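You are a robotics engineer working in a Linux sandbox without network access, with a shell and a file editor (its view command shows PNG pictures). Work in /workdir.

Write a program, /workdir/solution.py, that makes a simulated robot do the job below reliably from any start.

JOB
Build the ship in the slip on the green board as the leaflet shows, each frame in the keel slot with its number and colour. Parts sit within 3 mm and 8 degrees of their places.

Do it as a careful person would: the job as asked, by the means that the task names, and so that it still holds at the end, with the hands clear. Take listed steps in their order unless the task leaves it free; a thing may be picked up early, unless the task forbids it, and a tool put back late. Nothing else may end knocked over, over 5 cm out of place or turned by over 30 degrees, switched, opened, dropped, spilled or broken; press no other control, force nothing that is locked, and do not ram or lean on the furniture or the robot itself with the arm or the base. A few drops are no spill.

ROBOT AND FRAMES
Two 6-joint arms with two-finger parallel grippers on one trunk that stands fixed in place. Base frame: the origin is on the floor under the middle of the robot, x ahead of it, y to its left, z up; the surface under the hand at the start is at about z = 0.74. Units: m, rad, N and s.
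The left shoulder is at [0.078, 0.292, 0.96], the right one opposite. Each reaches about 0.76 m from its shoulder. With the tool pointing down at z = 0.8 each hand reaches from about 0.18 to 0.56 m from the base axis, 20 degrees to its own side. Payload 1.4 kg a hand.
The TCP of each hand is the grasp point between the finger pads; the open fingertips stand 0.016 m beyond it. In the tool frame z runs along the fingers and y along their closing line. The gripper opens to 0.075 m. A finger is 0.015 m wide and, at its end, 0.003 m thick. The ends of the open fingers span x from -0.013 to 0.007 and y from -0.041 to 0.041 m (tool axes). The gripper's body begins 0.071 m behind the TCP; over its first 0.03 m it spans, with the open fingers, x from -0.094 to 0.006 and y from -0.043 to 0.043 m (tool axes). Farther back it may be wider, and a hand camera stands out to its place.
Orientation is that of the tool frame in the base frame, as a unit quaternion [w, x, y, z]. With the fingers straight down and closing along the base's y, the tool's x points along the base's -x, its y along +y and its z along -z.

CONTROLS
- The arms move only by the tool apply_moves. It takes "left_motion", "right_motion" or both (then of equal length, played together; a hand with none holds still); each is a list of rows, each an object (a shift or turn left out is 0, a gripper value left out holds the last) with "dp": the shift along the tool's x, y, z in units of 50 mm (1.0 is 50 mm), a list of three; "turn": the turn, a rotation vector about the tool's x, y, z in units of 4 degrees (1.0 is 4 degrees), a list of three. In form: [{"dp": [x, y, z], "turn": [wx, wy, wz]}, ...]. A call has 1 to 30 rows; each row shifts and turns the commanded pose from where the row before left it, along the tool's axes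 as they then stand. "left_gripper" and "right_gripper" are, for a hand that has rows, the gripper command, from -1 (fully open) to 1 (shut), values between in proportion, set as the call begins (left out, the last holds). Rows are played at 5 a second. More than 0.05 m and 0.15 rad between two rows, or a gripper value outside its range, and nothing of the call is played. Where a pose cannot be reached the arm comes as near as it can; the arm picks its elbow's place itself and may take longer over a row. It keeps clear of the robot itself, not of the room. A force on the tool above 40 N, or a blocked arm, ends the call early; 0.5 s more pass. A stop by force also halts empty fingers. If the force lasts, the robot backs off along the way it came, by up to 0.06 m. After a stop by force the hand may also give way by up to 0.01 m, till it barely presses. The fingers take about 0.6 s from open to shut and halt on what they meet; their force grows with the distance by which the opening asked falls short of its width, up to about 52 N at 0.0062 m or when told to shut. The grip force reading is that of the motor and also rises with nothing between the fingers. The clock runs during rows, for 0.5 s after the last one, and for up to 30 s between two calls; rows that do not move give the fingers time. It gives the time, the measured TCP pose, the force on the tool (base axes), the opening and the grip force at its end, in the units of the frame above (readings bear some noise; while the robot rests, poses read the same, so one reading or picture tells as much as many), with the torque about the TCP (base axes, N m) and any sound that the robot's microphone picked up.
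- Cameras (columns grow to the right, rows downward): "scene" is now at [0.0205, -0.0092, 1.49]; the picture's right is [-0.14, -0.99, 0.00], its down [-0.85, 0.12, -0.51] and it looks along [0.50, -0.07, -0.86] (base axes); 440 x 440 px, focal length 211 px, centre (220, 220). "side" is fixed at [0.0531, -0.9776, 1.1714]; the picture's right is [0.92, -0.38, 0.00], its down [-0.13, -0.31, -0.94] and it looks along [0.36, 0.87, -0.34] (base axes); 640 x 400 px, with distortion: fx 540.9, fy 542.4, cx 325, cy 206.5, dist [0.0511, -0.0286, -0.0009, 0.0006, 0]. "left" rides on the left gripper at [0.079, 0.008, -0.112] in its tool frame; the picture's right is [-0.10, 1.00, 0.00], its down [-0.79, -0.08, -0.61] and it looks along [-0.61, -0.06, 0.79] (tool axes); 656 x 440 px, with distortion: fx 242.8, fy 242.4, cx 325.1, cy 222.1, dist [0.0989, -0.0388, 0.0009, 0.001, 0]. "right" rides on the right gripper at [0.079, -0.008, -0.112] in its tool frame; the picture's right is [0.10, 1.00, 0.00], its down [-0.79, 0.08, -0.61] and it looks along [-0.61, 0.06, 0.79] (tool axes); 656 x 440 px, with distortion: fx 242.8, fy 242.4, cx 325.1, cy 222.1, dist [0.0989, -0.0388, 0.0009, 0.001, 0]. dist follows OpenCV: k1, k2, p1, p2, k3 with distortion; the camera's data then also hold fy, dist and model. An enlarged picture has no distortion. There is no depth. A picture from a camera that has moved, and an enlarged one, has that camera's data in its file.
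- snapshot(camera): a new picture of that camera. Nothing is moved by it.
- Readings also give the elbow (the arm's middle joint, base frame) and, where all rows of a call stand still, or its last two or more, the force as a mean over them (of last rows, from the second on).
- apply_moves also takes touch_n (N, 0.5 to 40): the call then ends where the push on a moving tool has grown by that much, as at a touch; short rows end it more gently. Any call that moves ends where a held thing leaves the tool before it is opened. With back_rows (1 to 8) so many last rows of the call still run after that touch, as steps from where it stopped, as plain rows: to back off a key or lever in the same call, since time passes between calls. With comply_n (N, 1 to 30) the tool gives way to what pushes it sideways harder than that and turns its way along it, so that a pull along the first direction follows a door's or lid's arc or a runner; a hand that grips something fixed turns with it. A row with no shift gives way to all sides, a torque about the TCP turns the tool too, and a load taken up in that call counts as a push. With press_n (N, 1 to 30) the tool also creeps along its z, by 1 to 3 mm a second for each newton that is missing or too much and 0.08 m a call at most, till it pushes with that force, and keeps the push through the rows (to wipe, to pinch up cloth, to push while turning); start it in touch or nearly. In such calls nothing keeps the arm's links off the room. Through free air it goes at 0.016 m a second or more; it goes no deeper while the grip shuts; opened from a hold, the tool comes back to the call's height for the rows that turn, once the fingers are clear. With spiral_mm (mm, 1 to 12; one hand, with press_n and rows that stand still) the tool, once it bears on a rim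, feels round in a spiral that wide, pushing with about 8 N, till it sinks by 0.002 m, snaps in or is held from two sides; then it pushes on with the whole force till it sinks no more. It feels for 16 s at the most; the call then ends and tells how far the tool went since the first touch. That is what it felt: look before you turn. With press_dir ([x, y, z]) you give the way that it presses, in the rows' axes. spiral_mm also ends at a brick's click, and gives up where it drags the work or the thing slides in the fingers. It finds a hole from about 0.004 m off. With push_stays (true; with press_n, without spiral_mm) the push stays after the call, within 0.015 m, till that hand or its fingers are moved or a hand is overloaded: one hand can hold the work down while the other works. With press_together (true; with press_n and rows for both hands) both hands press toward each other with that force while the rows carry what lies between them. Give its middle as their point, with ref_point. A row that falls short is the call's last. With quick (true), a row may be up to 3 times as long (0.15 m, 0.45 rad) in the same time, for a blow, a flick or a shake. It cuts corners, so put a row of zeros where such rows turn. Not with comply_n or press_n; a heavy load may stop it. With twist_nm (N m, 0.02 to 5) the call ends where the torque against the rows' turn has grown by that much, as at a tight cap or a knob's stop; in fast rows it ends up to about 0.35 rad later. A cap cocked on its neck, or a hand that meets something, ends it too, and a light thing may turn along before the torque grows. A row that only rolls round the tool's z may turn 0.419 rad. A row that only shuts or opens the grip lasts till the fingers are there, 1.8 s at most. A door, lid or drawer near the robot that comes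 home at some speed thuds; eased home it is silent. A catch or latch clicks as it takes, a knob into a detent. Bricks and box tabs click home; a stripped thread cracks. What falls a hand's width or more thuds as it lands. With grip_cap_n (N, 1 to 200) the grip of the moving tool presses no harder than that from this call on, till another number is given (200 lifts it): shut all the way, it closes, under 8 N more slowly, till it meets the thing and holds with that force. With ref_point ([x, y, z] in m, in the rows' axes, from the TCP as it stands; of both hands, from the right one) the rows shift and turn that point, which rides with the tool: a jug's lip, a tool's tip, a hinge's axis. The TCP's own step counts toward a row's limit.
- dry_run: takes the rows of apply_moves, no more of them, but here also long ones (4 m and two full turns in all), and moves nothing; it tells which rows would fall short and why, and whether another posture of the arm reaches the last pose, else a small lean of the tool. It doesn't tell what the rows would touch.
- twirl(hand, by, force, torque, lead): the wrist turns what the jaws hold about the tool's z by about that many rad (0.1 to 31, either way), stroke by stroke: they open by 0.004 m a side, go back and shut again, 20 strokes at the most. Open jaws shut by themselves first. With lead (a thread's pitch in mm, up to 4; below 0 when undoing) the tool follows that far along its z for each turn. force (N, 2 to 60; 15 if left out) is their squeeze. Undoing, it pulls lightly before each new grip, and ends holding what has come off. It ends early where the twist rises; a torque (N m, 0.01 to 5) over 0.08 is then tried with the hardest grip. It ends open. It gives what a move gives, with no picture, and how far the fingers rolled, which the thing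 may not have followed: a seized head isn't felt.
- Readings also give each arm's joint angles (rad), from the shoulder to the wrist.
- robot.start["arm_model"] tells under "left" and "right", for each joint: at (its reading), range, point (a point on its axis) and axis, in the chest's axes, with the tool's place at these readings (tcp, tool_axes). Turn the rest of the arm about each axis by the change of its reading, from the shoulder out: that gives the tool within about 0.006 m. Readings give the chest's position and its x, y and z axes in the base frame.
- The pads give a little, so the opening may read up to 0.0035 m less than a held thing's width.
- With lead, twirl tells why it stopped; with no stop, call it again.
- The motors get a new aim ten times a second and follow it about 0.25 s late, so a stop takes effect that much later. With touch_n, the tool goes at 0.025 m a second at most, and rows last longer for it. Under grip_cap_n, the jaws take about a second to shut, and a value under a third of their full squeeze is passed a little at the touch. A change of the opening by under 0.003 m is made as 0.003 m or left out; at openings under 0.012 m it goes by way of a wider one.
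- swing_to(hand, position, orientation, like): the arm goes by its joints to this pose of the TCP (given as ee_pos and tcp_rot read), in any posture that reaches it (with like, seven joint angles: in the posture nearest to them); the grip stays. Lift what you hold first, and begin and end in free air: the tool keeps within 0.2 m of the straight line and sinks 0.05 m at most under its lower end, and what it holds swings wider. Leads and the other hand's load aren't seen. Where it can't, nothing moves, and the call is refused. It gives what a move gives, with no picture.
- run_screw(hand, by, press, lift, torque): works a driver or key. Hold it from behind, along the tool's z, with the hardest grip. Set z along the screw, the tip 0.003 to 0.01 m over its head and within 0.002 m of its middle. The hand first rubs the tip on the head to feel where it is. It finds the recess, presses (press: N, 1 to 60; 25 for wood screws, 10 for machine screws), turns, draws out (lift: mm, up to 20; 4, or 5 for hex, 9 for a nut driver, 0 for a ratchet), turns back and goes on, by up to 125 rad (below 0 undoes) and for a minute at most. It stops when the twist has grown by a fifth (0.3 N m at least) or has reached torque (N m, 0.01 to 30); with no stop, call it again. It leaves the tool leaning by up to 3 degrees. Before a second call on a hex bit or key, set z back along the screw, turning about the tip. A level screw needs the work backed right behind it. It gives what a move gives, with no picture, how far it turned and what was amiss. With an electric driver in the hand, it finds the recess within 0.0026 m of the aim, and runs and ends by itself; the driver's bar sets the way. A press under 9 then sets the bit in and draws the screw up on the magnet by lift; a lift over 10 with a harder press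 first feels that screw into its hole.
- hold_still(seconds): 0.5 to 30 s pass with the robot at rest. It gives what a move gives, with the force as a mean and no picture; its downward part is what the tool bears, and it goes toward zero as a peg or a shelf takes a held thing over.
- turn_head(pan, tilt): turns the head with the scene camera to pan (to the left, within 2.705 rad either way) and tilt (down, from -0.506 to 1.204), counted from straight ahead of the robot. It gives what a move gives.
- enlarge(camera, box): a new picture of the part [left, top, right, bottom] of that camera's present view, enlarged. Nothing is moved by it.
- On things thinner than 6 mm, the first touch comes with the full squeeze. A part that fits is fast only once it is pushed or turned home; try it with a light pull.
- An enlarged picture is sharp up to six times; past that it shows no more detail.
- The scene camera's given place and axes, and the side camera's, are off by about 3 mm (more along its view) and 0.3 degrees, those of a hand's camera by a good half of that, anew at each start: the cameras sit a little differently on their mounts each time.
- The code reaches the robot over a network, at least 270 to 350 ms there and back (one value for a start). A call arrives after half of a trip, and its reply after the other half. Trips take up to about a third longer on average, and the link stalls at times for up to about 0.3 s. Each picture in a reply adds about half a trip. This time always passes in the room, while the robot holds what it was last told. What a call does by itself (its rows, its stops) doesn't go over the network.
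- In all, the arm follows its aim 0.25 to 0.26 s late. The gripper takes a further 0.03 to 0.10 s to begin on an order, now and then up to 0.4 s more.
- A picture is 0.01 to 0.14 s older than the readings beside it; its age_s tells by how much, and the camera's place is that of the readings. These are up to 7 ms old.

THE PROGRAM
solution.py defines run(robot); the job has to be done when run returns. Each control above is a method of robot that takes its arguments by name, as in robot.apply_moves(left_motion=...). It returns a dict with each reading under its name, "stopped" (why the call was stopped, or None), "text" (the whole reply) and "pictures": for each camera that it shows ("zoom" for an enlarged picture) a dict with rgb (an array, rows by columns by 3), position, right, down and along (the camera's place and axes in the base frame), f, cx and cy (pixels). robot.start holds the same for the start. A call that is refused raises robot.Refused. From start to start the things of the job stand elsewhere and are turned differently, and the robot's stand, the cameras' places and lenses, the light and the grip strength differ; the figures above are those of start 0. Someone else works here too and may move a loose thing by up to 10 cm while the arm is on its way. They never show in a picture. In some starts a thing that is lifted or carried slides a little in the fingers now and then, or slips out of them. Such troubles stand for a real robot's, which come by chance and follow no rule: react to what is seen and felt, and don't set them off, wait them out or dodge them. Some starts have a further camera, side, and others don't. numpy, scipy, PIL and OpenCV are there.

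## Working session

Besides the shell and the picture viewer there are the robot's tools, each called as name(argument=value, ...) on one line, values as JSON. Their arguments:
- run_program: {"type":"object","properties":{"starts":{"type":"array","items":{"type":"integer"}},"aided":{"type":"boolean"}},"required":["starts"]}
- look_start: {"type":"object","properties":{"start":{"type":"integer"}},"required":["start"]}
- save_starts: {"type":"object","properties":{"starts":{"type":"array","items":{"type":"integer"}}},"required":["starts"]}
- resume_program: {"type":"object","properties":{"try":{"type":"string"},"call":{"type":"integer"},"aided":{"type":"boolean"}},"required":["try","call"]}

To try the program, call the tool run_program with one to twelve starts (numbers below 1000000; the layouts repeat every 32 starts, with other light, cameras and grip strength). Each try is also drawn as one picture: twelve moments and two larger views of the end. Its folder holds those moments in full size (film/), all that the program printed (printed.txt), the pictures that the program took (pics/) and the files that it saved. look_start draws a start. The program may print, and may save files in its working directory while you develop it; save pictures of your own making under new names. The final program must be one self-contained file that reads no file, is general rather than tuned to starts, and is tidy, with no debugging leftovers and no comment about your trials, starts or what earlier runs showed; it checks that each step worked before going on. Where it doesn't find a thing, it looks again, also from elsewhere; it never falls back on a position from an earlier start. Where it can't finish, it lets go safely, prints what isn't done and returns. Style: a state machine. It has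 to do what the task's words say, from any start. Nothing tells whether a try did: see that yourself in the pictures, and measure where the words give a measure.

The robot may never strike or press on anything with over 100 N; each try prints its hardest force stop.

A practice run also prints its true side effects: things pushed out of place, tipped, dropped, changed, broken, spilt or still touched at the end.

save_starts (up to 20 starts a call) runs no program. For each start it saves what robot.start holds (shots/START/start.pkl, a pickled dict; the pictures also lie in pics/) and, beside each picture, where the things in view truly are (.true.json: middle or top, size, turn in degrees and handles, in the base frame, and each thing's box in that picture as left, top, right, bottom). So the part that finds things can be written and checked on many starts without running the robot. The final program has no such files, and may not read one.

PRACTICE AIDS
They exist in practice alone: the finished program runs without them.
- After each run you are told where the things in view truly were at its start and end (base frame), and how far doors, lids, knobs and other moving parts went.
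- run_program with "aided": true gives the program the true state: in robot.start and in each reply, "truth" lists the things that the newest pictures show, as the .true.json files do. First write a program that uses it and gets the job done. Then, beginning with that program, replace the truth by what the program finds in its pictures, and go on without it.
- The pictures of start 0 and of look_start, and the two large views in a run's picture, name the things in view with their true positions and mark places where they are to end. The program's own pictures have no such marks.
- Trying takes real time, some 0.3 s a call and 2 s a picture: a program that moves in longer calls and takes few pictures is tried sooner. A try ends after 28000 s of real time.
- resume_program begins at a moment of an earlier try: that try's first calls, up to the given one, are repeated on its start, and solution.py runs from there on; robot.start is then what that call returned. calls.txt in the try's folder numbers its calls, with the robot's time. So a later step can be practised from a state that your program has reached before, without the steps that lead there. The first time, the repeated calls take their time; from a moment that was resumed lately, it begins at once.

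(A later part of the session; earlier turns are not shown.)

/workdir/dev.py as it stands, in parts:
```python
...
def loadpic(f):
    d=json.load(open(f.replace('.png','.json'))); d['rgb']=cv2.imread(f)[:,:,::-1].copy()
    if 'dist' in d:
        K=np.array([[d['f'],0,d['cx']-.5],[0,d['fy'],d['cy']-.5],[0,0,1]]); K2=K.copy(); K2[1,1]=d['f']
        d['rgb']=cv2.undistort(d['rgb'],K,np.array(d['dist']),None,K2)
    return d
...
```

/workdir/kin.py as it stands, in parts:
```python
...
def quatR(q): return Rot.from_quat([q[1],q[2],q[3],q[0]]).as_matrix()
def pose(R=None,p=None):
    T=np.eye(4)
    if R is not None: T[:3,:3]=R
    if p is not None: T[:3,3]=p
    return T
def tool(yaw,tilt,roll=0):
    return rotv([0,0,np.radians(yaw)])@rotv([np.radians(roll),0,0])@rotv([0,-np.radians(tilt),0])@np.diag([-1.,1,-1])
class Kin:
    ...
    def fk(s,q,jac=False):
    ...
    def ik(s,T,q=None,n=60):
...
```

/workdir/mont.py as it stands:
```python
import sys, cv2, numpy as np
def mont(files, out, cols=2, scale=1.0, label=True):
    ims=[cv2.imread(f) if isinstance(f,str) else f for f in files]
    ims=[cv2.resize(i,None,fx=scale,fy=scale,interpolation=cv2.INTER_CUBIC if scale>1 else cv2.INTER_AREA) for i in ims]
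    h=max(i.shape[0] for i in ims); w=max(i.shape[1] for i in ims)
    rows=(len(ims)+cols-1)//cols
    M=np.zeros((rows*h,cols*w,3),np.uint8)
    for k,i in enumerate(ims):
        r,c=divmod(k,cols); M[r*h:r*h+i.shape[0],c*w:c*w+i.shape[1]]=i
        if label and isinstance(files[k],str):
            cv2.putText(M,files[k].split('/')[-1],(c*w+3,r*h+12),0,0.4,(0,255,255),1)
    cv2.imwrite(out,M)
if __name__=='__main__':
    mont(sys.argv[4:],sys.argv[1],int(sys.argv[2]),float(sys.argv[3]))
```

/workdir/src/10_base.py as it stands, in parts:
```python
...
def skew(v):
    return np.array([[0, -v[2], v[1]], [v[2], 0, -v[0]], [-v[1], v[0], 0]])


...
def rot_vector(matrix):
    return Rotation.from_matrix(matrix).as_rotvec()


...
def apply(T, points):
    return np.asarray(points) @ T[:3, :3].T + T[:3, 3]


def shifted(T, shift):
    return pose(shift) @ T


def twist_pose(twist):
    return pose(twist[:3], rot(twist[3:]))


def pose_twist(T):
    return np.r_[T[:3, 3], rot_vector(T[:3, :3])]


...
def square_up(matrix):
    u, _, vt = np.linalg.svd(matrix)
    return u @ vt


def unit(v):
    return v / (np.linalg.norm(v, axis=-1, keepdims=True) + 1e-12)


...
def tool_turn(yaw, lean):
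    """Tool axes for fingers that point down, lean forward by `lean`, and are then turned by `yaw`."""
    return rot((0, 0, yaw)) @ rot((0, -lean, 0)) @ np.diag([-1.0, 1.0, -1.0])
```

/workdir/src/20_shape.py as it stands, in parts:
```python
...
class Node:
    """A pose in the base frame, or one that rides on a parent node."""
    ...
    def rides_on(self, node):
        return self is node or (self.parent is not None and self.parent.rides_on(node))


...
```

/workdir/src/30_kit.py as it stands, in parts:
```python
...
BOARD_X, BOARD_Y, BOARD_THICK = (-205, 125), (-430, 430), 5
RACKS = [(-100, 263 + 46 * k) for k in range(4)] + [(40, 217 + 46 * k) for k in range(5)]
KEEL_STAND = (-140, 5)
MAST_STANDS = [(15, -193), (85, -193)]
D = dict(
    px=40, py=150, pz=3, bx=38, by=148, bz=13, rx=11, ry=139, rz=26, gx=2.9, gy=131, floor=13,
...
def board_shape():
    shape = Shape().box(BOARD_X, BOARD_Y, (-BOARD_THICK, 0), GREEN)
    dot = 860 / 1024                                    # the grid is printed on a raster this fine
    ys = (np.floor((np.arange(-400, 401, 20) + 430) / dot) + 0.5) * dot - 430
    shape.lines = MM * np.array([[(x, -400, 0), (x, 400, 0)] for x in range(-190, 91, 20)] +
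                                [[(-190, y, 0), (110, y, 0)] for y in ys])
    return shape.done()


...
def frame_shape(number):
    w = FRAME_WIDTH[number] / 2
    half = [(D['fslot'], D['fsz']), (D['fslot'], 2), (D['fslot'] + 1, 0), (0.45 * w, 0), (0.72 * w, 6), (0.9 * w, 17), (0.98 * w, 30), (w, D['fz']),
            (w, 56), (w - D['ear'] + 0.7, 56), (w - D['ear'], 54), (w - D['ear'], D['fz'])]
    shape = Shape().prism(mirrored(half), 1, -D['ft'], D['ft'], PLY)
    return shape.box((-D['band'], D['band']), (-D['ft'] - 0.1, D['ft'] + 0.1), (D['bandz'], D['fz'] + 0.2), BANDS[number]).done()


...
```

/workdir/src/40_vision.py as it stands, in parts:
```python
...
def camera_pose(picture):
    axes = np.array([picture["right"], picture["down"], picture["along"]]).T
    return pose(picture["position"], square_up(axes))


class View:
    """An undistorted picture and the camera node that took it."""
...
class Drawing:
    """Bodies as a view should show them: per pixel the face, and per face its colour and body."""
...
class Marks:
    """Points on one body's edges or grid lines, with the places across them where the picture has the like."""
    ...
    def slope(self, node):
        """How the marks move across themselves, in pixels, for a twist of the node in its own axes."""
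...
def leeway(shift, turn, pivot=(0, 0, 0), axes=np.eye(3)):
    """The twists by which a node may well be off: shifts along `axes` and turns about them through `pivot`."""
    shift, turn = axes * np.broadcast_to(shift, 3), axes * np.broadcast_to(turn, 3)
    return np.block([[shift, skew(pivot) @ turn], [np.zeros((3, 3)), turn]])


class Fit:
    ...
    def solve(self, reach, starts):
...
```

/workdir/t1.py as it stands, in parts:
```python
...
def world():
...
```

View /workdir/v/a.png

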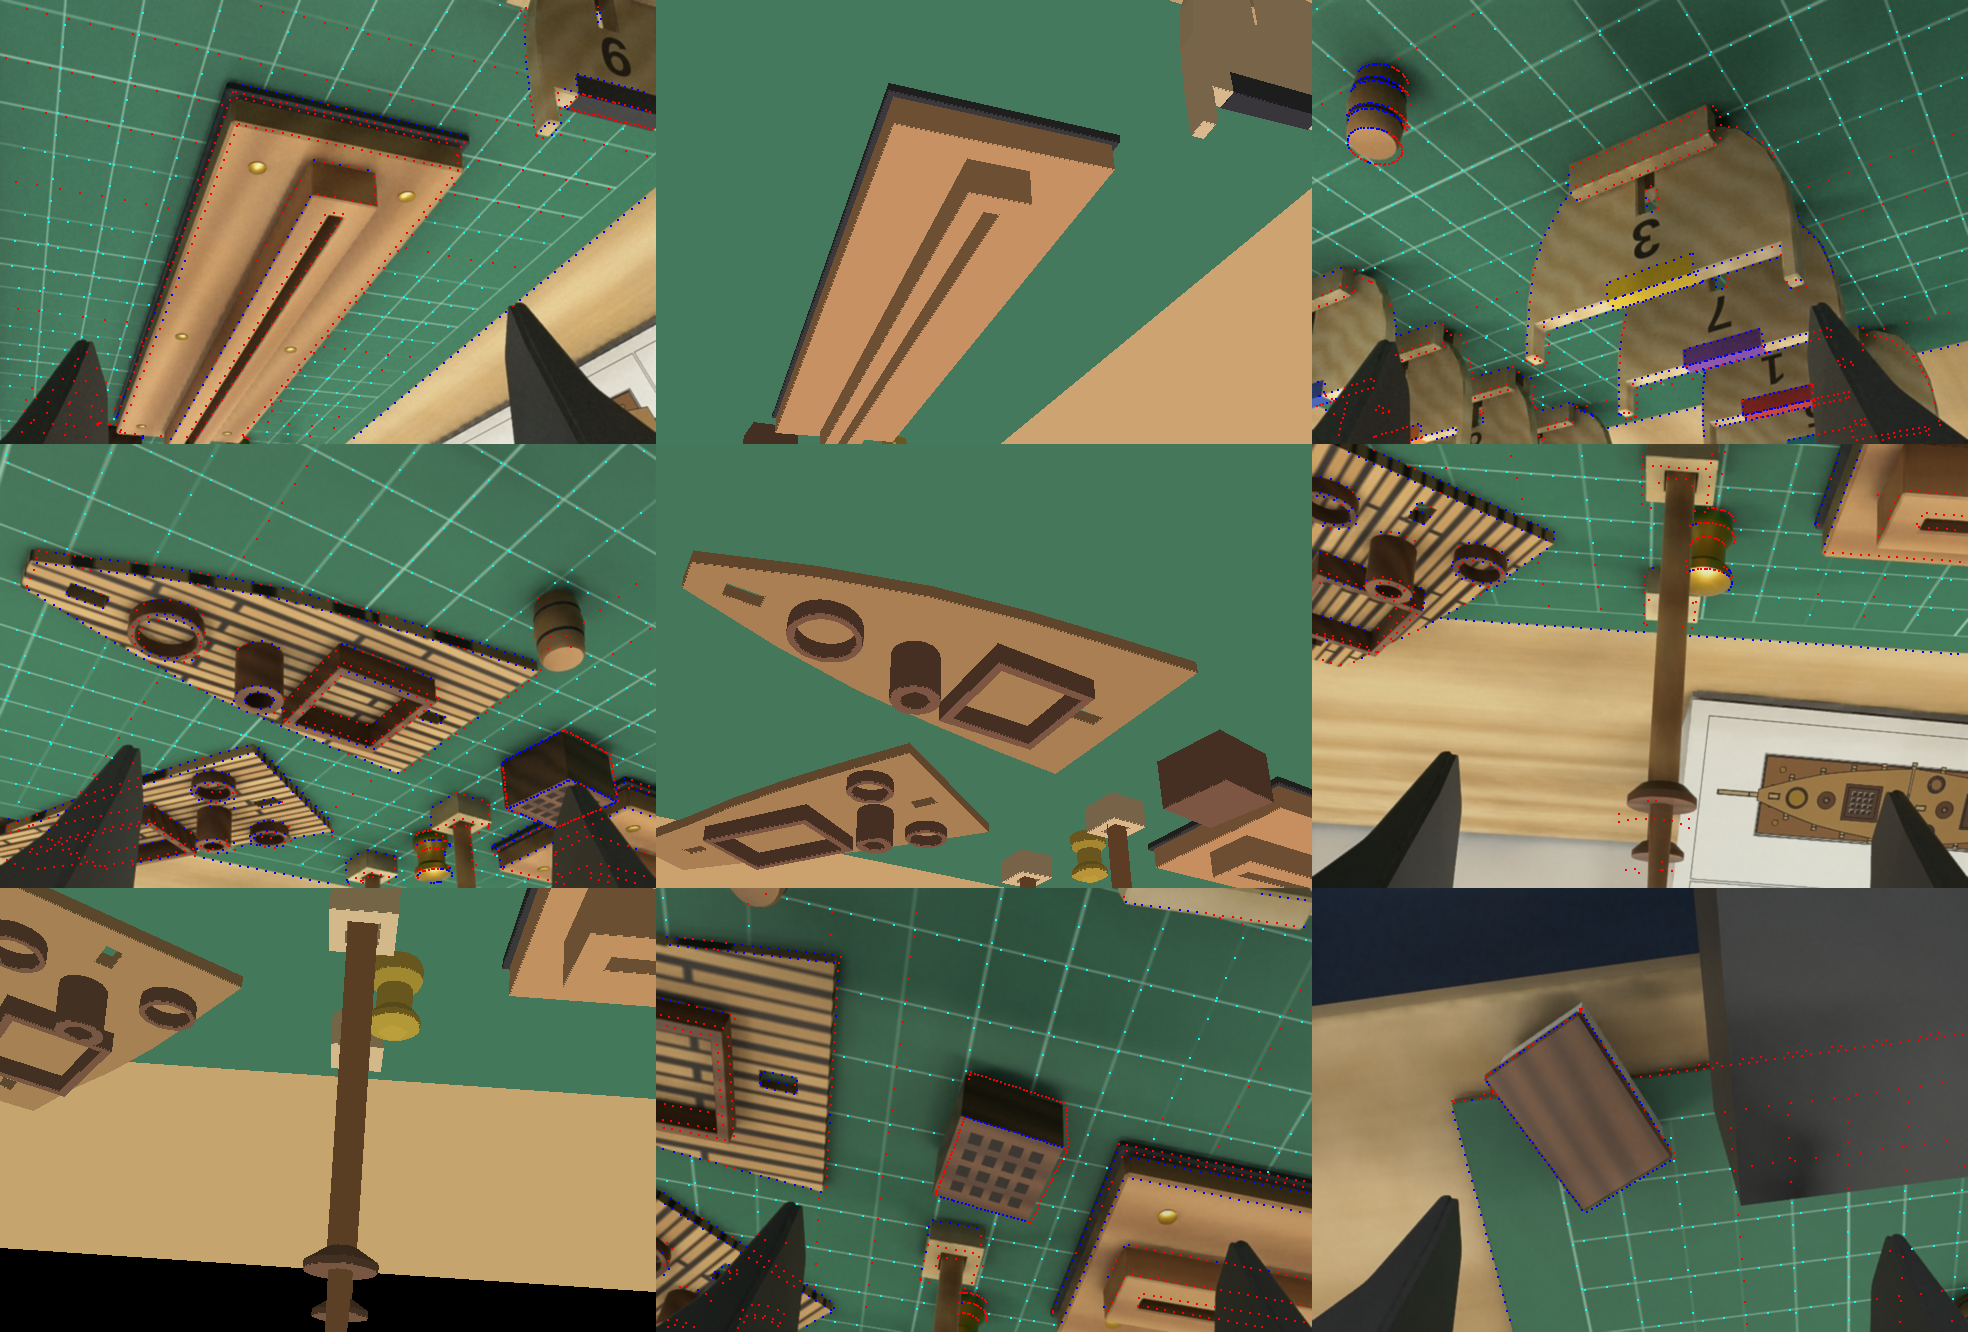

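```bash
cd /workdir; cat > ba.py <<'E'
from dev import *
import scipy.sparse as sp
def bundle(views, makers, free, params, iters=4, reach=(.003,.002,.001,.001), sig=1.5, scenes=None):
    """makers: {body: fn}; scenes: {view: bodies}"""
    D0={k:D[k] for k in params}
    for it in range(iters):
        base={}; dE={}
        for b,fn in makers.items():
            b.shape=fn(); dE[b]={}
            for k in params:
                D[k]+=0.01; e=fn().edges; D[k]-=0.01
                d=(e-b.shape.edges)[:,:6]/0.01
                if abs(d).max()>1e-9: dE[b][k]=d
        cols={}; n=0
        for nd,B in free.items(): cols[nd]=n; n+=B.shape[1]
        pc={k:n+i for i,k in enumerate(params)}; n+=len(params)
        Js=[];Os=[];Ss=[];Fs=[];PM=[]
        for v in views:
            bodies=scenes[v] if scenes else list(makers)
            dr=Drawing(v,bodies)
            for i,b in enumerate(bodies):
                if b not in makers or makers[b] is bench_shape: continue
                for pr in (False,True)[:1+bool(len(b.shape.lines))]:
                    m=Marks(dr,i,b,reach[min(it,len(reach)-1)],pr)
                    if not len(m.own): continue
                    J=np.zeros((len(m.own),n))
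                    for nd,B in free.items():
                        if b.rides_on(nd) or v.camera.rides_on(nd): J[:,cols[nd]:cols[nd]+B.shape[1]]=m.slope(nd)@B
                    if not pr and dE[b]:
                        E=b.shape.edges; a=E[:,:3]; d=E[:,3:6]-a
                        t=np.clip(((m.own[:,None]-a)*d).sum(2)/((d*d).sum(1)+1e-15),0,1); e=np.linalg.norm(m.own[:,None]-a-t[...,None]*d,axis=2).argmin(1); t=t[np.arange(len(e)),e][:,None]
                        ray=(m.uv-v.centre)/v.f; push=np.c_[m.across,-np.sum(m.across*ray,1)]*(v.f/m.depth)[:,None]@(inv(b.pose)@v.camera.pose)[:3,:3].T
                        for k,dd in dE[b].items(): J[:,pc[k]]=(push*(dd[e,:3]*(1-t)+dd[e,3:]*t)).sum(1)*sig
                    Js.append(sp.csr_matrix(J));Os.append(m.offset);Ss.append(m.strength);PM.append(v.f/m.depth)
        J=sp.vstack(Js).tocsr();Of=np.vstack(Os);S=np.vstack(Ss);PM=np.concatenate(PM); fine=np.hypot(.4,.00008*PM)
        x=np.zeros(n); x0=np.zeros(n)
        for k in params: x0[pc[k]]=(D0[k]-D[k])/sig
        for blur in np.r_[np.geomspace(reach[min(it,len(reach)-1)]/3,.00005,10),0,0]:
            w=np.hypot(fine,blur*PM); like=S*np.exp(-.5*((Of-(J@x)[:,None])/w[:,None])**2); sh=like/(like.sum(1,keepdims=True)+.1); W=.25/w**2
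            H=(J.T@sp.diags(sh.sum(1)*W)@J).toarray()+np.eye(n); x=np.linalg.solve(H,J.T@((sh*Of).sum(1)*W)+x0)
        for nd,B in free.items(): nd.local=nd.local@twist_pose(B@x[cols[nd]:cols[nd]+B.shape[1]])
        for k in params: D[k]+=x[pc[k]]*sig
    C=np.linalg.inv(H)
    for b,fn in makers.items(): b.shape=fn()
    print('mean like',like.max(1).mean()); print(', '.join(f"{k}={D[k]:.2f}" +('?' if np.sqrt(C[pc[k],pc[k]])*sig>0.15 else '') for k in params))
E
cat > t2.py <<'E'
from ba import *
from t1 import world,O
L=pickle.load(open('loc006c.pkl','rb')); B=world()
mk={'board':board_shape,'bench':bench_shape,'slip':slip_shape,'stands':stands_shape,'keel':keel_shape,'aft':aft_deck_shape,'fore':fore_deck_shape,'house':house_shape,'grating':grating_shape,'capstan':capstan_shape,'cask':cask_shape,'mast0':mast_shape,'mast1':mast_shape}
for n in range(1,10): mk[n]=(lambda n=n: frame_shape(n))
makers={B[k]:f for k,f in mk.items()}
views=[];free={}; fs=sorted(L); D['mz']+=-4;D['mdz']-=4;D['mdz2']-=4
for a,b in zip(fs[::2],fs[1::2]):
    cam=Node(L[a]); views+=[View(loadpic(b),cam),View(loadpic(a),cam)]; free[cam]=leeway(.002,.005)
for k,b in B.items():
    if k not in('board','bench','stands'): free[b]=leeway((.001,.001,.0003 if k in('aft','house','keel',3,9) else .00001),(.002,.002,.02))
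bundle(views,makers,free,list(D),6,(.003,.003,.002,.001))
for k,b in B.items(): print(k,(b.pose[:3,3]-O)*1e3,rot_vector(b.pose[:3,:3])/DEG,end='; ')
pickle.dump({f:views[i].camera.local for i,f in enumerate(fs)},open('loc006d.pkl','wb')); pickle.dump(D,open('D.pkl','wb'))
from kin import Kin,quatR
import ast,re
from scipy.optimize import least_squares
d=pickle.load(open('shots/7/start.pkl','rb')); K={h:Kin(d,h) for h in HANDS}
rows=[l for l in open('runs/006_start7/printed.txt') if not l.startswith('ref')]
data={h:[] for h in HANDS}
for l,f,v in zip(rows,fs[::2],views[::2]):
    h=l.split()[0]; w=[ast.literal_eval(x) for x in re.findall(r'\[.*?\]',l)]
    q=np.array(w[3])[[0,1,3,4,5,6]]; Tr=pose(w[1],quatR(w[2])); M=inv(Tr)@camera_pose(loadpic(f)); data[h].append((q,Tr,v.camera.local@inv(M)))
print()
for h in HANDS:
    for q,Tr,Tt in data[h]: e=pose_twist(inv(Tr)@Tt); print(h,q,e[:3]*1e3,e[3:]/DEG,(K[h].ik(Tt,q)[0]-q)/DEG)
    def res(x):
        return np.r_[np.concatenate([pose_twist(inv(K[h].fk(q+x[:6])@twist_pose(x[6:12]))@Tt)*[1e3,1e3,1e3,150,150,150] for q,Tr,Tt in data[h]]),x*[20,20,20,20,20,5,300,300,300,5,5,5]]
    s=least_squares(res,np.zeros(12)); print(s.x[:6]/DEG,s.x[6:9]*1e3,s.x[9:]/DEG); print(res(s.x)[:-12].reshape(-1,6)*[1,1,1,.38,.38,.38])
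E
time python3 t2.py
```

```text
mean like 0.49215232505207784
px=42.28, py=149.56, pz=4.95, bx=40.02, by=147.99, bz=13.09, rx=11.38, ry=138.85, rz=27.55, gx=2.71, gy=130.45, floor=13.00?, kt=2.50, slot=2.55, kz=60.99, ks=37.99?, tabw=4.75, tabz=69.98, ft=2.57, fz=46.00, fslot=2.79, fsz=22.40?, band=13.00, bandz=40.19, ear=3.47, rackl=21.92, rackh=9.94, racki=3.85, racko=8.87, ksl=18.91?, ksh=13.58?, ksy=81.00?, dz=3.95, hl=5.22, hw=2.73, cz=12.88, ci=15.35, co=18.45, fc=30.06, ac=6.97, cl=7.96, sz=19.88, so=7.46, si=4.22, fs=-6.03, as_=-38.93, ringz=8.58, fr=-34.94, fro=9.77, fri=9.98, arx=24.92, ary=-53.86, aro=7.93, ari=7.90, msx=15.25, msx2=85.23, msy=-191.98, mso=9.52, msi=4.51, msh=9.89, mr=4.01, mz=95.30?, mdr=8.86, mdz=98.18, mdz2=101.00, mtr=2.95, mtr2=1.91, mh=137.89?, hx=14.59?, hy=22.48?, hz=24.81?, hrx=17.20, hry=25.17, hrz=27.70?, gw=14.99, gz=20.90, cr=5.66, cb=6.89, ch=20.10, pr=8.47, pw=6.72?, ph=21.76, pz1=5.36?, pz2=15.23?, pz3=19.79
board [0. 0. 0.] [0. 0. 0.]; bench [0. 0. 0.] [0. 0. 0.]; slip [0.26 0.   0.04] [-0.01 -0.14  0.01]; stands [0. 0. 0.] [0. 0. 0.]; keel [-139.92    5.01    0.54] [0.03 0.12 0.02]; 3 [-99.91 262.79  -0.13] [ 0.92 -0.02 -0.03]; 7 [-99.89 308.31  -0.02] [0.38 0.02 0.01]; 1 [-100.31  354.47   -0.  ] [0.56 0.33 0.05]; 5 [-100.09  399.63   -0.01] [-0.47  0.2   0.02]; 9 [ 40.3  215.89  -0.01] [-0.15 -0.26 -0.04]; 6 [ 39.96 262.24  -0.01] [ 0.28  0.08 -0.05]; 2 [ 39.95 308.13   0.  ] [0.18 0.07 0.11]; 8 [ 40.05 354.34  -0.  ] [0.38 0.07 0.09]; 4 [ 39.93 400.08  -0.  ] [-0.    0.08  0.  ]; aft [  99.05 -309.63    0.14] [   0.1    -0.09 -126.2 ]; fore [ -39.86 -313.06    0.  ] [-0.05  0.27 -0.08]; house [-202.85 -386.03   -0.17] [ -0.    -0.03 -65.1 ]; grating [ -36.63 -186.82    0.02] [ 0.35 -0.32 -6.45]; capstan [  48.36 -182.99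    0.01] [-0.05 -0.09  0.13]; cask [-54.81 203.06  -0.01] [ 0.12 -0.05  0.66]; mast0 [  15.21 -191.96   -0.  ] [ 0.06 -0.04 -0.14]; mast1 [  85.09 -192.12    0.  ] [-0.01  0.05  0.19]; 
left [0.75 0.95 0.69 1.47 1.59 0.41] [ 0.29 -3.31  1.46] [ 0.85 -1.01 -4.83] [-0.16 -2.88  5.58 -4.09 -0.42  4.64]
left [ 0.43  0.    2.29  0.43  1.19 -0.71] [-2.5  -5.1  -3.19] [-0.55 -1.42 -3.87] [ 0.03 -1.68  1.22 -1.03 -0.4   4.54]
left [0.93 0.22 2.14 1.02 2.08 2.01] [ 2.92 -0.59 -1.36] [ 0.66  1.19 -5.51] [ 0.36 -1.37  1.51 -1.15 -0.93  2.89]
left [0.71 0.62 1.54 1.1  2.12 1.79] [ 2.29 -0.64 -1.26] [ 0.74  0.93 -5.38] [ 0.15 -1.49  2.31 -1.82 -0.73  4.94]
left [ 0.26 -0.03  2.13  1.09  1.56  0.26] [ 0.12 -3.13 -0.01] [ 1.05 -1.67 -4.6 ] [-0.37 -1.95  1.54 -1.56 -0.49  4.12]
left [0.25 0.25 1.8  0.96 1.6  0.25] [ 0.37 -2.88 -1.66] [ 1.09 -1.43 -4.62] [-0.32 -1.79  1.87 -1.84 -0.67  4.28]
left [ 0.96 -0.07  2.5   0.35  2.02  0.88] [ 2.1  -3.78 -3.7 ] [ 1.17 -0.3  -5.02] [ 0.49 -1.73  1.26 -0.64 -0.16  5.13]
left [0.95 0.35 1.67 1.16 1.54 0.6 ] [ 1.92 -6.63  1.  ] [ 1.05 -1.01 -4.56] [ 0.54 -1.31  1.75 -1.89 -0.2   5.13]
[ 0.08 -0.71  1.18 -1.52 -0.78  2.03] [ 0.01  0.07 -1.7 ] [-0.12 -0.42 -2.69]
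[[ 1.58  2.    3.63 -0.06 -0.04 -0.16]
 [-0.92 -1.58 -2.28 -0.46  0.32  0.31]
 [-0.35  0.16 -0.21  0.15  0.55 -0.21]
 [-0.88  1.3   1.31  0.12  0.36 -0.12]
 [-0.1   0.79 -0.92  0.15 -0.55  0.16]
 [ 0.05  0.91 -1.15  0.18 -0.3   0.04]
 [-0.96 -1.16 -1.83  0.02 -0.09 -0.09]
 [ 1.57 -2.4   1.3  -0.1  -0.24  0.07]]
right [0.42 0.55 1.44 1.28 1.57 0.07] [-2.55 -8.35  2.02] [1.44 3.65 2.45] [-0.97  4.29 -5.    4.48  1.33  1.47]
right [-0.24  0.48  1.66  1.21  1.62 -0.23] [-5.13  1.24 -0.77] [-0.2   3.47  2.45] [ 0.19  4.32 -5.21  4.32  0.4   2.92]
right [-0.21  0.63  1.38  1.09  1.56 -0.21] [-2.76  1.39  3.33] [-0.14  3.98  2.63] [ 0.27  4.93 -6.82  5.75  0.69  2.91]
right [-0.9  -0.12  2.46  0.69  1.02 -1.4 ] [-10.14   7.88  11.64] [-3.21  1.03  4.57] [ 4.31  2.83 -1.37 -0.14  0.65  7.62]
right [-0.33  0.01  2.39  0.19  1.4  -0.28] [ 0.32  3.54 10.75] [-0.5   3.96  3.34] [ 1.01  4.83 -4.19  3.31  1.11  3.67]
right [ 0.18 -0.58  2.8   0.1   1.7   0.13] [ 4.4  -4.32 13.69] [1.11 3.82 1.9 ] [-1.88  7.25 -2.22 -1.28 -0.71  0.98]
right [ 0.12 -0.22  2.48  0.57  1.56 -0.05] [-0.76 -3.64  7.09] [0.68 3.89 2.36] [-0.71  5.25 -2.96  1.49  0.57  1.58]
right [-0.86 -0.12  2.29  1.    1.6  -0.69] [-7.64 11.87  2.66] [-2.06  2.98  2.35] [ 3.24  3.87 -1.98  1.86 -0.16  5.66]
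right [ 0.51 -0.08  2.17  1.1   1.56  0.16] [ -2.57 -10.52   2.76] [1.73 3.46 2.59] [-2.16  3.98 -2.14  1.84  1.32  0.46]
[ 0.65  0.39 -0.5   4.12  0.6  -5.99] [-15.49  -1.64   8.04] [ 0.22 -0.25  9.13]
[[-2.59 -4.54 -3.42  0.19  0.01 -0.08]
 [-3.25  0.76 -6.44 -0.42 -0.33  0.26]
 [-1.59  0.27 -3.04 -0.1   0.14  0.15]
 [ 3.78 -2.98  3.75  0.16  0.01 -0.05]
 [ 2.02  1.82  4.    0.14  0.34  0.2 ]
 [ 5.33  1.06  8.4   0.21  0.18 -0.3 ]
 [-0.22 -0.17  1.74  0.09  0.04 -0.24]
 [-2.7   7.31 -2.5  -0.41 -0.31 -0.04]
 [-2.18 -3.44 -1.75  0.14 -0.09  0.12]]
real	0m51.026s
user	0m56.526s
sys	0m0.475s
```

```bash
cd /workdir; cat > t3.py <<'E'
from dev import *
from kin import Kin,quatR
import ast,re
from scipy.optimize import least_squares
L=pickle.load(open('loc006d.pkl','rb')); fs=sorted(L)
d=pickle.load(open('shots/7/start.pkl','rb')); K={h:Kin(d,h) for h in HANDS}
rows=[l for l in open('runs/006_start7/printed.txt') if not l.startswith('ref')]
data={h:[] for h in HANDS}
for i,(l,f) in enumerate(zip(rows,fs[::2])):
    h=l.split()[0]; w=[ast.literal_eval(x) for x in re.findall(r'\[.*?\]',l)]
    q=np.array(w[3])[[0,1,3,4,5,6]]; Tr=pose(w[1],quatR(w[2])); M=inv(Tr)@camera_pose(loadpic(f)); data[h].append((q,Tr,L[fs[2*i]]@inv(M)))
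for h in HANDS:
  for sag in (0,1):
    def model(x,q):
        T,J,pt=K[h].fk(q,True)
        lever=np.cross(J[3:].T,(pt[5]+T[:3,3])/2-pt)[:,2]
        return shifted(K[h].fk(q+x[:6]+sag*x[15:21]*lever),x[12:15])@twist_pose(x[6:12])
    def res(x):
        return np.r_[np.concatenate([pose_twist(inv(model(x,q))@Tt)*[1e3,1e3,1e3,150,150,150] for q,Tr,Tt in data[h]]),x*np.r_[[10]*6,200,200,200,60,60,60,20,20,20,[5]*6]]
    s=least_squares(res,np.zeros(21)); print(h,s.x[:6]/DEG,s.x[6:9]*1e3,s.x[9:12]/DEG,s.x[12:15]*1e3,s.x[15:]); print(res(s.x)[:-21].reshape(-1,6)*[1,1,1,.38,.38,.38])
E
python3 t3.py
```

```text
left [-0.24  0.2   0.46 -2.09 -0.7   4.24] [-0.28  0.73  0.73] [-0.14 -0.18 -0.14] [-6.45  2.49  4.2 ] [0. 0. 0. 0. 0. 0.]
[[ 0.    1.84  1.08 -0.12  0.08 -0.18]
 [-0.26 -0.64 -0.37  0.    0.32  0.09]
 [-0.05 -0.39  0.23  0.02  0.23 -0.11]
 [ 0.46  0.38 -0.56 -0.01  0.12 -0.01]
 [-0.44 -0.56 -0.12  0.12 -0.41  0.13]
 [ 0.25 -1.1  -1.19  0.21 -0.16  0.02]
 [-0.36  0.63  0.5  -0.   -0.06 -0.01]
 [ 0.4  -0.12  0.45 -0.25 -0.14  0.03]]
left [-0.22 -1.26  1.17 -1.38 -0.7   4.24] [-0.56  0.92  0.7 ] [-0.18 -0.18 -0.14] [-5.46  1.65  0.61] [-0.   -0.05  0.06 -0.13 -0.04  0.  ]
[[-0.39  1.41  0.27  0.04 -0.12 -0.2 ]
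 [-0.06 -0.26 -0.21  0.01  0.19  0.12]
 [-0.04 -0.14  0.24 -0.13  0.04  0.01]
 [ 0.29  0.22 -0.53  0.09  0.06 -0.05]
 [-0.3  -0.17 -0.15  0.02  0.02  0.11]
 [-0.06 -0.79 -0.61  0.23 -0.09  0.01]
 [-0.24  0.34  0.25  0.01 -0.13 -0.04]
 [ 0.77 -0.58  0.77 -0.29  0.    0.01]]
right [0.1  0.   0.05 4.08 0.55 2.54] [-5.07 -0.68  1.66] [ 0.2  -0.36  0.09] [16.09 -1.97 -4.61] [0. 0. 0. 0. 0. 0.]
[[-0.15  0.29  0.96  0.34 -0.05 -0.1 ]
 [-0.39 -1.08 -0.46 -0.19 -0.36  0.25]
 [ 0.9  -0.46 -0.47  0.    0.11  0.11]
 [-0.19 -0.1   0.41  0.01  0.18 -0.07]
 [-0.24  0.24 -0.38 -0.04  0.34  0.21]
 [ 0.09  0.09  0.25 -0.12  0.15 -0.16]
 [ 0.09  0.63 -0.49  0.02  0.   -0.26]
 [-0.29  0.33 -0.22 -0.23 -0.27 -0.07]
 [-0.02  0.06  0.47  0.24 -0.16  0.09]]
right [ 0.09 -0.31  0.03  4.49  0.56  2.53] [-5.04 -0.54  2.84] [ 0.18 -0.38  0.09] [16.   -2.   -5.01] [-0.   -0.01  0.02 -0.07 -0.07  0.  ]
[[-0.19  0.3   0.93  0.35  0.07 -0.1 ]
 [-0.23 -1.06 -0.59 -0.17 -0.18  0.25]
 [ 0.71 -0.47 -0.41  0.02  0.12  0.12]
 [-0.11 -0.11  0.44 -0.01  0.06 -0.07]
 [-0.35  0.2  -0.46 -0.02  0.11  0.18]
 [ 0.04  0.16  0.18 -0.16 -0.11 -0.12]
 [ 0.14  0.61 -0.33  0.02 -0.03 -0.26]
 [-0.21  0.31 -0.19 -0.25 -0.11 -0.07]
 [ 0.01  0.04  0.53  0.25  0.01  0.09]]
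```

```bash
cd /workdir
python3 - <<'E'
import re,pickle
D=pickle.load(open('/workdir/D.pkl','rb'))
s=open('/workdir/src/30_kit.py').read()
a=s.index('D = dict('); b=s.index(')\n',a)+2
D.update(px=42,py=150,pz=5,bx=40,by=148,bz=13,rx=11.4,ry=139,rz=27.5,gx=2.75,gy=130.5,slot=2.7,kz=61,ks=38,ft=2.5,fz=46,fslot=2.8,fsz=22.5,bandz=40.2,ear=3.5,rackl=22,rackh=10,racki=3,racko=8,ksl=19,ksh=12,ksy=81,dz=4,cz=13,ac=7,cl=8,fc=30,fs=-6,as_=-39,ringz=9,fr=-35,fro=10.8,fri=8.8,ary=-54,arx=25,aro=9,ari=7,msx=15,msx2=85,msy=-192,msh=10)
s=s[:a]+'D = dict('+', '.join(f'{k}={round(float(v),2)}' for k,v in D.items())+')\n'+s[b:]
s=s.replace('263 + 46','262 + 46').replace('217 + 46','216 + 46').replace('(15, -193), (85, -193)','(15, -192), (85, -192)').replace('range(-190, 91, 20)','range(-190, 111, 20)')
open('/workdir/src/30_kit.py','w').write(s)
E
cat > src/50_arm.py <<'E'

# ----------------------------------------------------------------------------- arms

class Trouble(Exception):
    """A step that did not work out and may be tried again."""


def reading_pose(reply, hand):
    w, x, y, z = reply[hand + "_tcp_rot"]
    return pose(reply[hand + "_ee_pos"], Rotation.from_quat([x, y, z, w]).as_matrix())


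class Linkage:
    """One arm's joints, and how its true pose differs from what the motors read.

    The difference is learnt from the pictures: an offset for each joint, a shift of the whole arm,
    a twist of the tool, and the sag of three joints.
    """
    JOINTS = [0, 1, 3, 4, 5, 6]
    DOUBT = np.r_[np.array([1, 1.5, 1.5, 4, 3, 4]) * DEG, [0.03] * 3, [0.003] * 3, [0.4 * DEG] * 3, 0.02, 0.04, 0.06]
    SCATTER = np.diag(np.r_[[0.0007] * 3, [0.22 * DEG] * 3] ** 2)

    def __init__(self, start, hand):
        model = start["arm_model"][hand]
        chest = pose(start["chest position"], square_up(np.array(start["chest axes"]).T))
        self.zero = np.array(model["at"])[self.JOINTS]
        self.range = np.array(model["range"])[self.JOINTS]
        self.points = apply(chest, np.array(model["point"])[self.JOINTS])
        self.axes = unit(np.array(model["axis"])[self.JOINTS]) @ chest[:3, :3].T
        self.tool = chest @ pose(model["tcp"], square_up(np.array(model["tool_axes"]).T))
        self.cross = np.array([skew(axis) for axis in self.axes])
        self.error, self.doubt = np.zeros(len(self.DOUBT)), np.diag(self.DOUBT ** 2)
        self.learn(self.zero, self.tool, np.diag([0.009 ** 2] * 3 + [1.0] * 3))

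    def chain(self, q):
        """The tool's pose, and each joint's axis and a point on it."""
        angle = (q - self.zero)[:, None, None]
        turns = np.eye(3) + np.sin(angle) * self.cross + (1 - np.cos(angle)) * self.cross @ self.cross
        turn, shift = np.eye(3), np.zeros(3)
        axes, points = np.empty((2, 6, 3))
        for k in range(6):
            axes[k], points[k] = turn @ self.axes[k], turn @ self.points[k] + shift
            turn = turn @ turns[k]
            shift = points[k] - turn @ self.points[k]
        return pose(shift, turn) @ self.tool, axes, points

    def read_pose(self, q):
        return self.chain(q)[0]

    def true_pose(self, q, error=None):
        error = self.error if error is None else error
        T, axes, points = self.chain(q)
        arm = (points[5] + T[:3, 3]) / 2 - points[1:4]
        bent = q + error[:6]
        bent[1:4] += error[15:] * (axes[1:4, 0] * arm[:, 1] - axes[1:4, 1] * arm[:, 0])
        return shifted(self.read_pose(bent), error[6:9]) @ twist_pose(error[9:15])

    def sensitivity(self, q):
        back = inv(self.true_pose(q))
        return np.array([pose_twist(back @ self.true_pose(q, self.error + step)) / 1e-5
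                         for step in 1e-5 * np.eye(len(self.error))]).T

    def pose_doubt(self, q):
        slope = self.sensitivity(q)
        return slope @ self.doubt @ slope.T + self.SCATTER

    def learn(self, q, seen, covariance):
        slope = self.sensitivity(q)
        gain = self.doubt @ slope.T @ np.linalg.inv(slope @ self.doubt @ slope.T + covariance + self.SCATTER)
        self.error = self.error + gain @ pose_twist(inv(self.true_pose(q)) @ seen)
        self.doubt = self.doubt - gain @ slope @ self.doubt + np.diag((0.004 * self.DOUBT) ** 2)

    def solve(self, goal, seed, true=True):
        """Joint readings at which the tool is at `goal`, or None."""
        q, weight, last = np.array(seed, float), np.array([1, 1, 1, 0.2, 0.2, 0.2]), np.inf
        for step in range(40):
            T, axes, points = self.chain(q)
            if true:
                T = self.true_pose(q)
            miss = weight * np.r_[goal[:3, 3] - T[:3, 3], rot_vector(goal[:3, :3] @ T[:3, :3].T)]
            size = np.linalg.norm(miss)
            if size < 2e-5:
                return q
            if step > 5 and size > 0.97 * last:
                break
            last = size
            slope = np.c_[np.cross(axes, T[:3, 3] - points), axes].T * weight[:, None]
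            change = np.linalg.solve(slope.T @ slope + (1e-5 + 0.1 * size ** 2) * np.eye(6), slope.T @ miss)
            q = np.clip(q + change * min(1, 0.5 / np.abs(change).max()), self.range[:, 0], self.range[:, 1])
        return None

    def posture(self, goal):
        """Like solve, with the elbow up and the wrist unflipped, from no particular posture."""
        way = goal[:3, 3] - 0.15 * goal[:3, 2] - self.points[0]
        q = np.array([np.arctan2(way[1], way[0]) * self.axes[0, 2], 0.4, 1.6, 0.9, np.pi / 2, 0.0])
        twist = self.read_pose(q)[:3, :3].T @ goal[:3, :3]
        roll = np.arctan2(twist[1, 0] - twist[0, 1], twist[0, 0] + twist[1, 1])
        q[5] = np.clip(roll * (self.axes[5] @ self.tool[:3, 2]), *self.range[5])
        return self.solve(goal, q)

E
cat > build.sh <<'E'
#!/bin/bash
# usage: build.sh [extra file]
cd /workdir; cat $(ls src/*.py | sort) $1 > solution.py; python3 -m py_compile solution.py && wc -l solution.py
E
chmod +x build.sh; sed -i 's/\[1-4\]\*/[0-8]*/' dev.py
cat > x1.py <<'E'

import pickle
def run(robot):
    st=robot.start; K={h:Linkage(st,h) for h in HANDS}; log=[]
    def quat(T):
        x,y,z,w=Rotation.from_matrix(T[:3,:3]).as_quat(); return [w,x,y,z]
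    def swing(h,T):
        try: robot.swing_to(hand=h,position=T[:3,3].tolist(),orientation=quat(T))
        except robot.Refused as e: print('refused',h,T[:3,3],e); return False
        return True
    def shot(cam,tag,t=None,half=100,base=None):
        r=robot.hold_still(seconds=0.5)
        c=robot.enlarge(camera=cam,box=[0,0,656,440])['pictures']['zoom'] if cam in HANDS else st['pictures'][cam]
        pics=[c] if cam in HANDS else []
        if t is not None:
            v=np.array(t)-c['position']; z=v@c['along']; f=st['pictures'][cam]['f']
            u,w=st['pictures'][cam]['cx']+f*(v@c['right'])/z,st['pictures'][cam]['cy']+f*(v@c['down'])/z
            a=0.67 if cam!='scene' else 1
            pics.append(robot.enlarge(camera=cam,box=[int(u-half),int(w-half*a),int(u+half),int(w+half*a)])['pictures']['zoom'])
        log.append((tag,cam,r,pics))
    O=np.array([0.52,-0.036,0.745])
    def look(h,t,az,el,dist,half=80):
        t=O+t; M=inv(reading_pose(st,h))@camera_pose(st['pictures'][h])
        for off in (15,20,10,25):
            d=rot([0,0,az*DEG])@np.array([np.cos(el*DEG),0,-np.sin(el*DEG)]); R=tool_turn(az*DEG,(90-el-37.6+off)*DEG)
            T=pose(t-d*dist-R@M[:3,3],R)
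            if K[h].posture(T) is not None: break
        else: print('no ik',h,t); return
        U=T.copy(); U[2,3]=max(U[2,3],0.94)
        if swing(h,U) and swing(h,T): shot(h,'look',t,half); swing(h,U)
    look('left',[-.14,.1,.04],-20,32,.22); look('left',[-.14,.0,.04],-30,32,.22,100); look('left',[-.14,.1,.04],-80,30,.22)
    look('left',[0,.12,.02],-50,45,.22,65); look('left',[-.1,.31,.02],-10,45,.22); look('left',[.04,.23,.02],20,30,.2)
    look('left',[-.1,.4,.03],-60,30,.2);look('left',[-.1,.262,.03],50,28,.2)
    swing('left',pose((.24,.49,.96),tool_turn(0,0)))
    look('right',[-.14,-.13,.04],15,32,.22); look('right',[-.119,-.24,.015],-20,35,.2,55); look('right',[-.119,-.24,.015],40,45,.2,55)
    look('right',[-.11,-.406,.01],-10,30,.2,55); look('right',[-.11,-.406,.01],0,70,.24,55); look('right',[-.17,-.145,.01],20,35,.2,55); look('right',[-.04,-.33,.01],-20,35,.2)
    look('right',[-.04,-.31,.01],0,60,.22); look('right',[.128,-.315,.01],-10,35,.24); look('right',[.015,-.192,.07],30,15,.22,130); look('right',[0,-.12,.02],10,40,.24,65)
    # gripper portraits
    for yaw,lean,grip in [(0,0,-1),(0,0,1),(-60,0,-1),(80,0,-1)]:
        swing('right',pose((.36,-.1,.87),tool_turn(yaw*DEG,lean*DEG))); robot.apply_moves(right_motion=[{}],right_gripper=grip)
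        shot('right','own',np.array([.36,-.1,.87]),110)
        if yaw==0 and grip==-1:
            swing('left',pose((.37,.13,.93),tool_turn(-90*DEG,40*DEG)))
        shot('left','portrait',np.array([.38,-.1,.96]),170); shot('side','portrait',np.array([.37,-.1,.97]),110)
    pickle.dump((st,log),open('log.pkl','wb'))
E
./build.sh x1.py
```

```text
753 solution.py
```

run_program(starts=[1])

```text
start 1: the program ran to its end; ended at 163 s after 156 calls; force stops 0; side effects: none; picture: runs/007_start1/film.png
truly, at the start (base frame, m): plywood keel middle [0.38, -0.046, 0.783], turned -90.0 degrees; number one frame middle [0.42, 0.319, 0.773], turned -90.0 degrees; number two frame middle [0.56, 0.273, 0.773], turned -90.0 degrees; number three frame middle [0.42, 0.227, 0.773], turned -90.0 degrees; number four frame middle [0.56, 0.365, 0.773], turned -90.0 degrees; number five frame middle [0.42, 0.365, 0.773], turned -90.0 degrees; number six frame middle [0.56, 0.227, 0.773], turned -90.0 degrees; number seven frame middle [0.42, 0.273, 0.773], turned -90.0 degrees; number eight frame middle [0.56, 0.319, 0.773], turned -90.0 degrees; number nine frame middle [0.56, 0.181, 0.773], turned -90.0 degrees; aft deck middle [0.648, -0.351, 0.755], turned -29.0 degrees; fore deck middle [0.48, -0.348, 0.755], turned -90.0 degrees; white deckhouse middle [0.401, -0.276, 0.759], turned -112.0 degrees; cargo grating middle [0.307, -0.467, 0.754], turned 12.0 degrees; brass capstan middle [0.41, -0.442, 0.756], turned 111.0 degrees; water cask middle [0.35, -0.181, 0.755], turned -113.0 degrees
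truly, at the end (base frame, m): plywood keel middle [0.377, -0.046, 0.783], turned -90.0 degrees; number one frame middle [0.42, 0.319, 0.773], turned -90.0 degrees; number two frame middle [0.56, 0.273, 0.773], turned -90.0 degrees; number three frame middle [0.42, 0.227, 0.773], turned -90.0 degrees; number four frame middle [0.56, 0.365, 0.773], turned -90.0 degrees; number five frame middle [0.42, 0.365, 0.773], turned -90.0 degrees; number six frame middle [0.56, 0.227, 0.773], turned -90.0 degrees; number seven frame middle [0.42, 0.273, 0.773], turned -90.0 degrees; number eight frame middle [0.56, 0.319, 0.773], turned -90.0 degrees; number nine frame middle [0.56, 0.181, 0.773], turned -90.0 degrees; aft deck middle [0.648, -0.351, 0.755], turned -29.0 degrees; fore deck middle [0.48, -0.348, 0.755], turned -90.0 degrees; white deckhouse middle [0.401, -0.276, 0.759], turned -112.0 degrees; cargo grating middle [0.307, -0.467, 0.754], turned 12.0 degrees; brass capstan middle [0.41, -0.442, 0.756], turned 111.0 degrees; water cask middle [0.35, -0.181, 0.755], turned -113.0 degrees
```

```bash
cd /workdir; ls runs/007_start1 . | head -40; python3 - <<'E'
from dev import *
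st,log=pickle.load(open('runs/007_start1/log.pkl','rb'))
ims=[p['rgb'][:,:,::-1].copy() for tag,cam,r,pics in log if tag!='look' for p in pics[-1:]]
mont(ims,'v/a.png',3)
E
```

```text
.:
D.pkl
__pycache__
ba.py
build.sh
cam.py
dev.py
kin.py
loc006.pkl
loc006b.pkl
loc006c.pkl
loc006d.pkl
m1.py
m2.py
m3.py
mont.py
pics
plan1.py
runs
shots
solution.py
src
start0
t1.py
t2.py
t3.py
v
x1.py

runs/007_start1:
calls.txt
film
film.png
log.pkl
pics
printed.txt
solution.py
```

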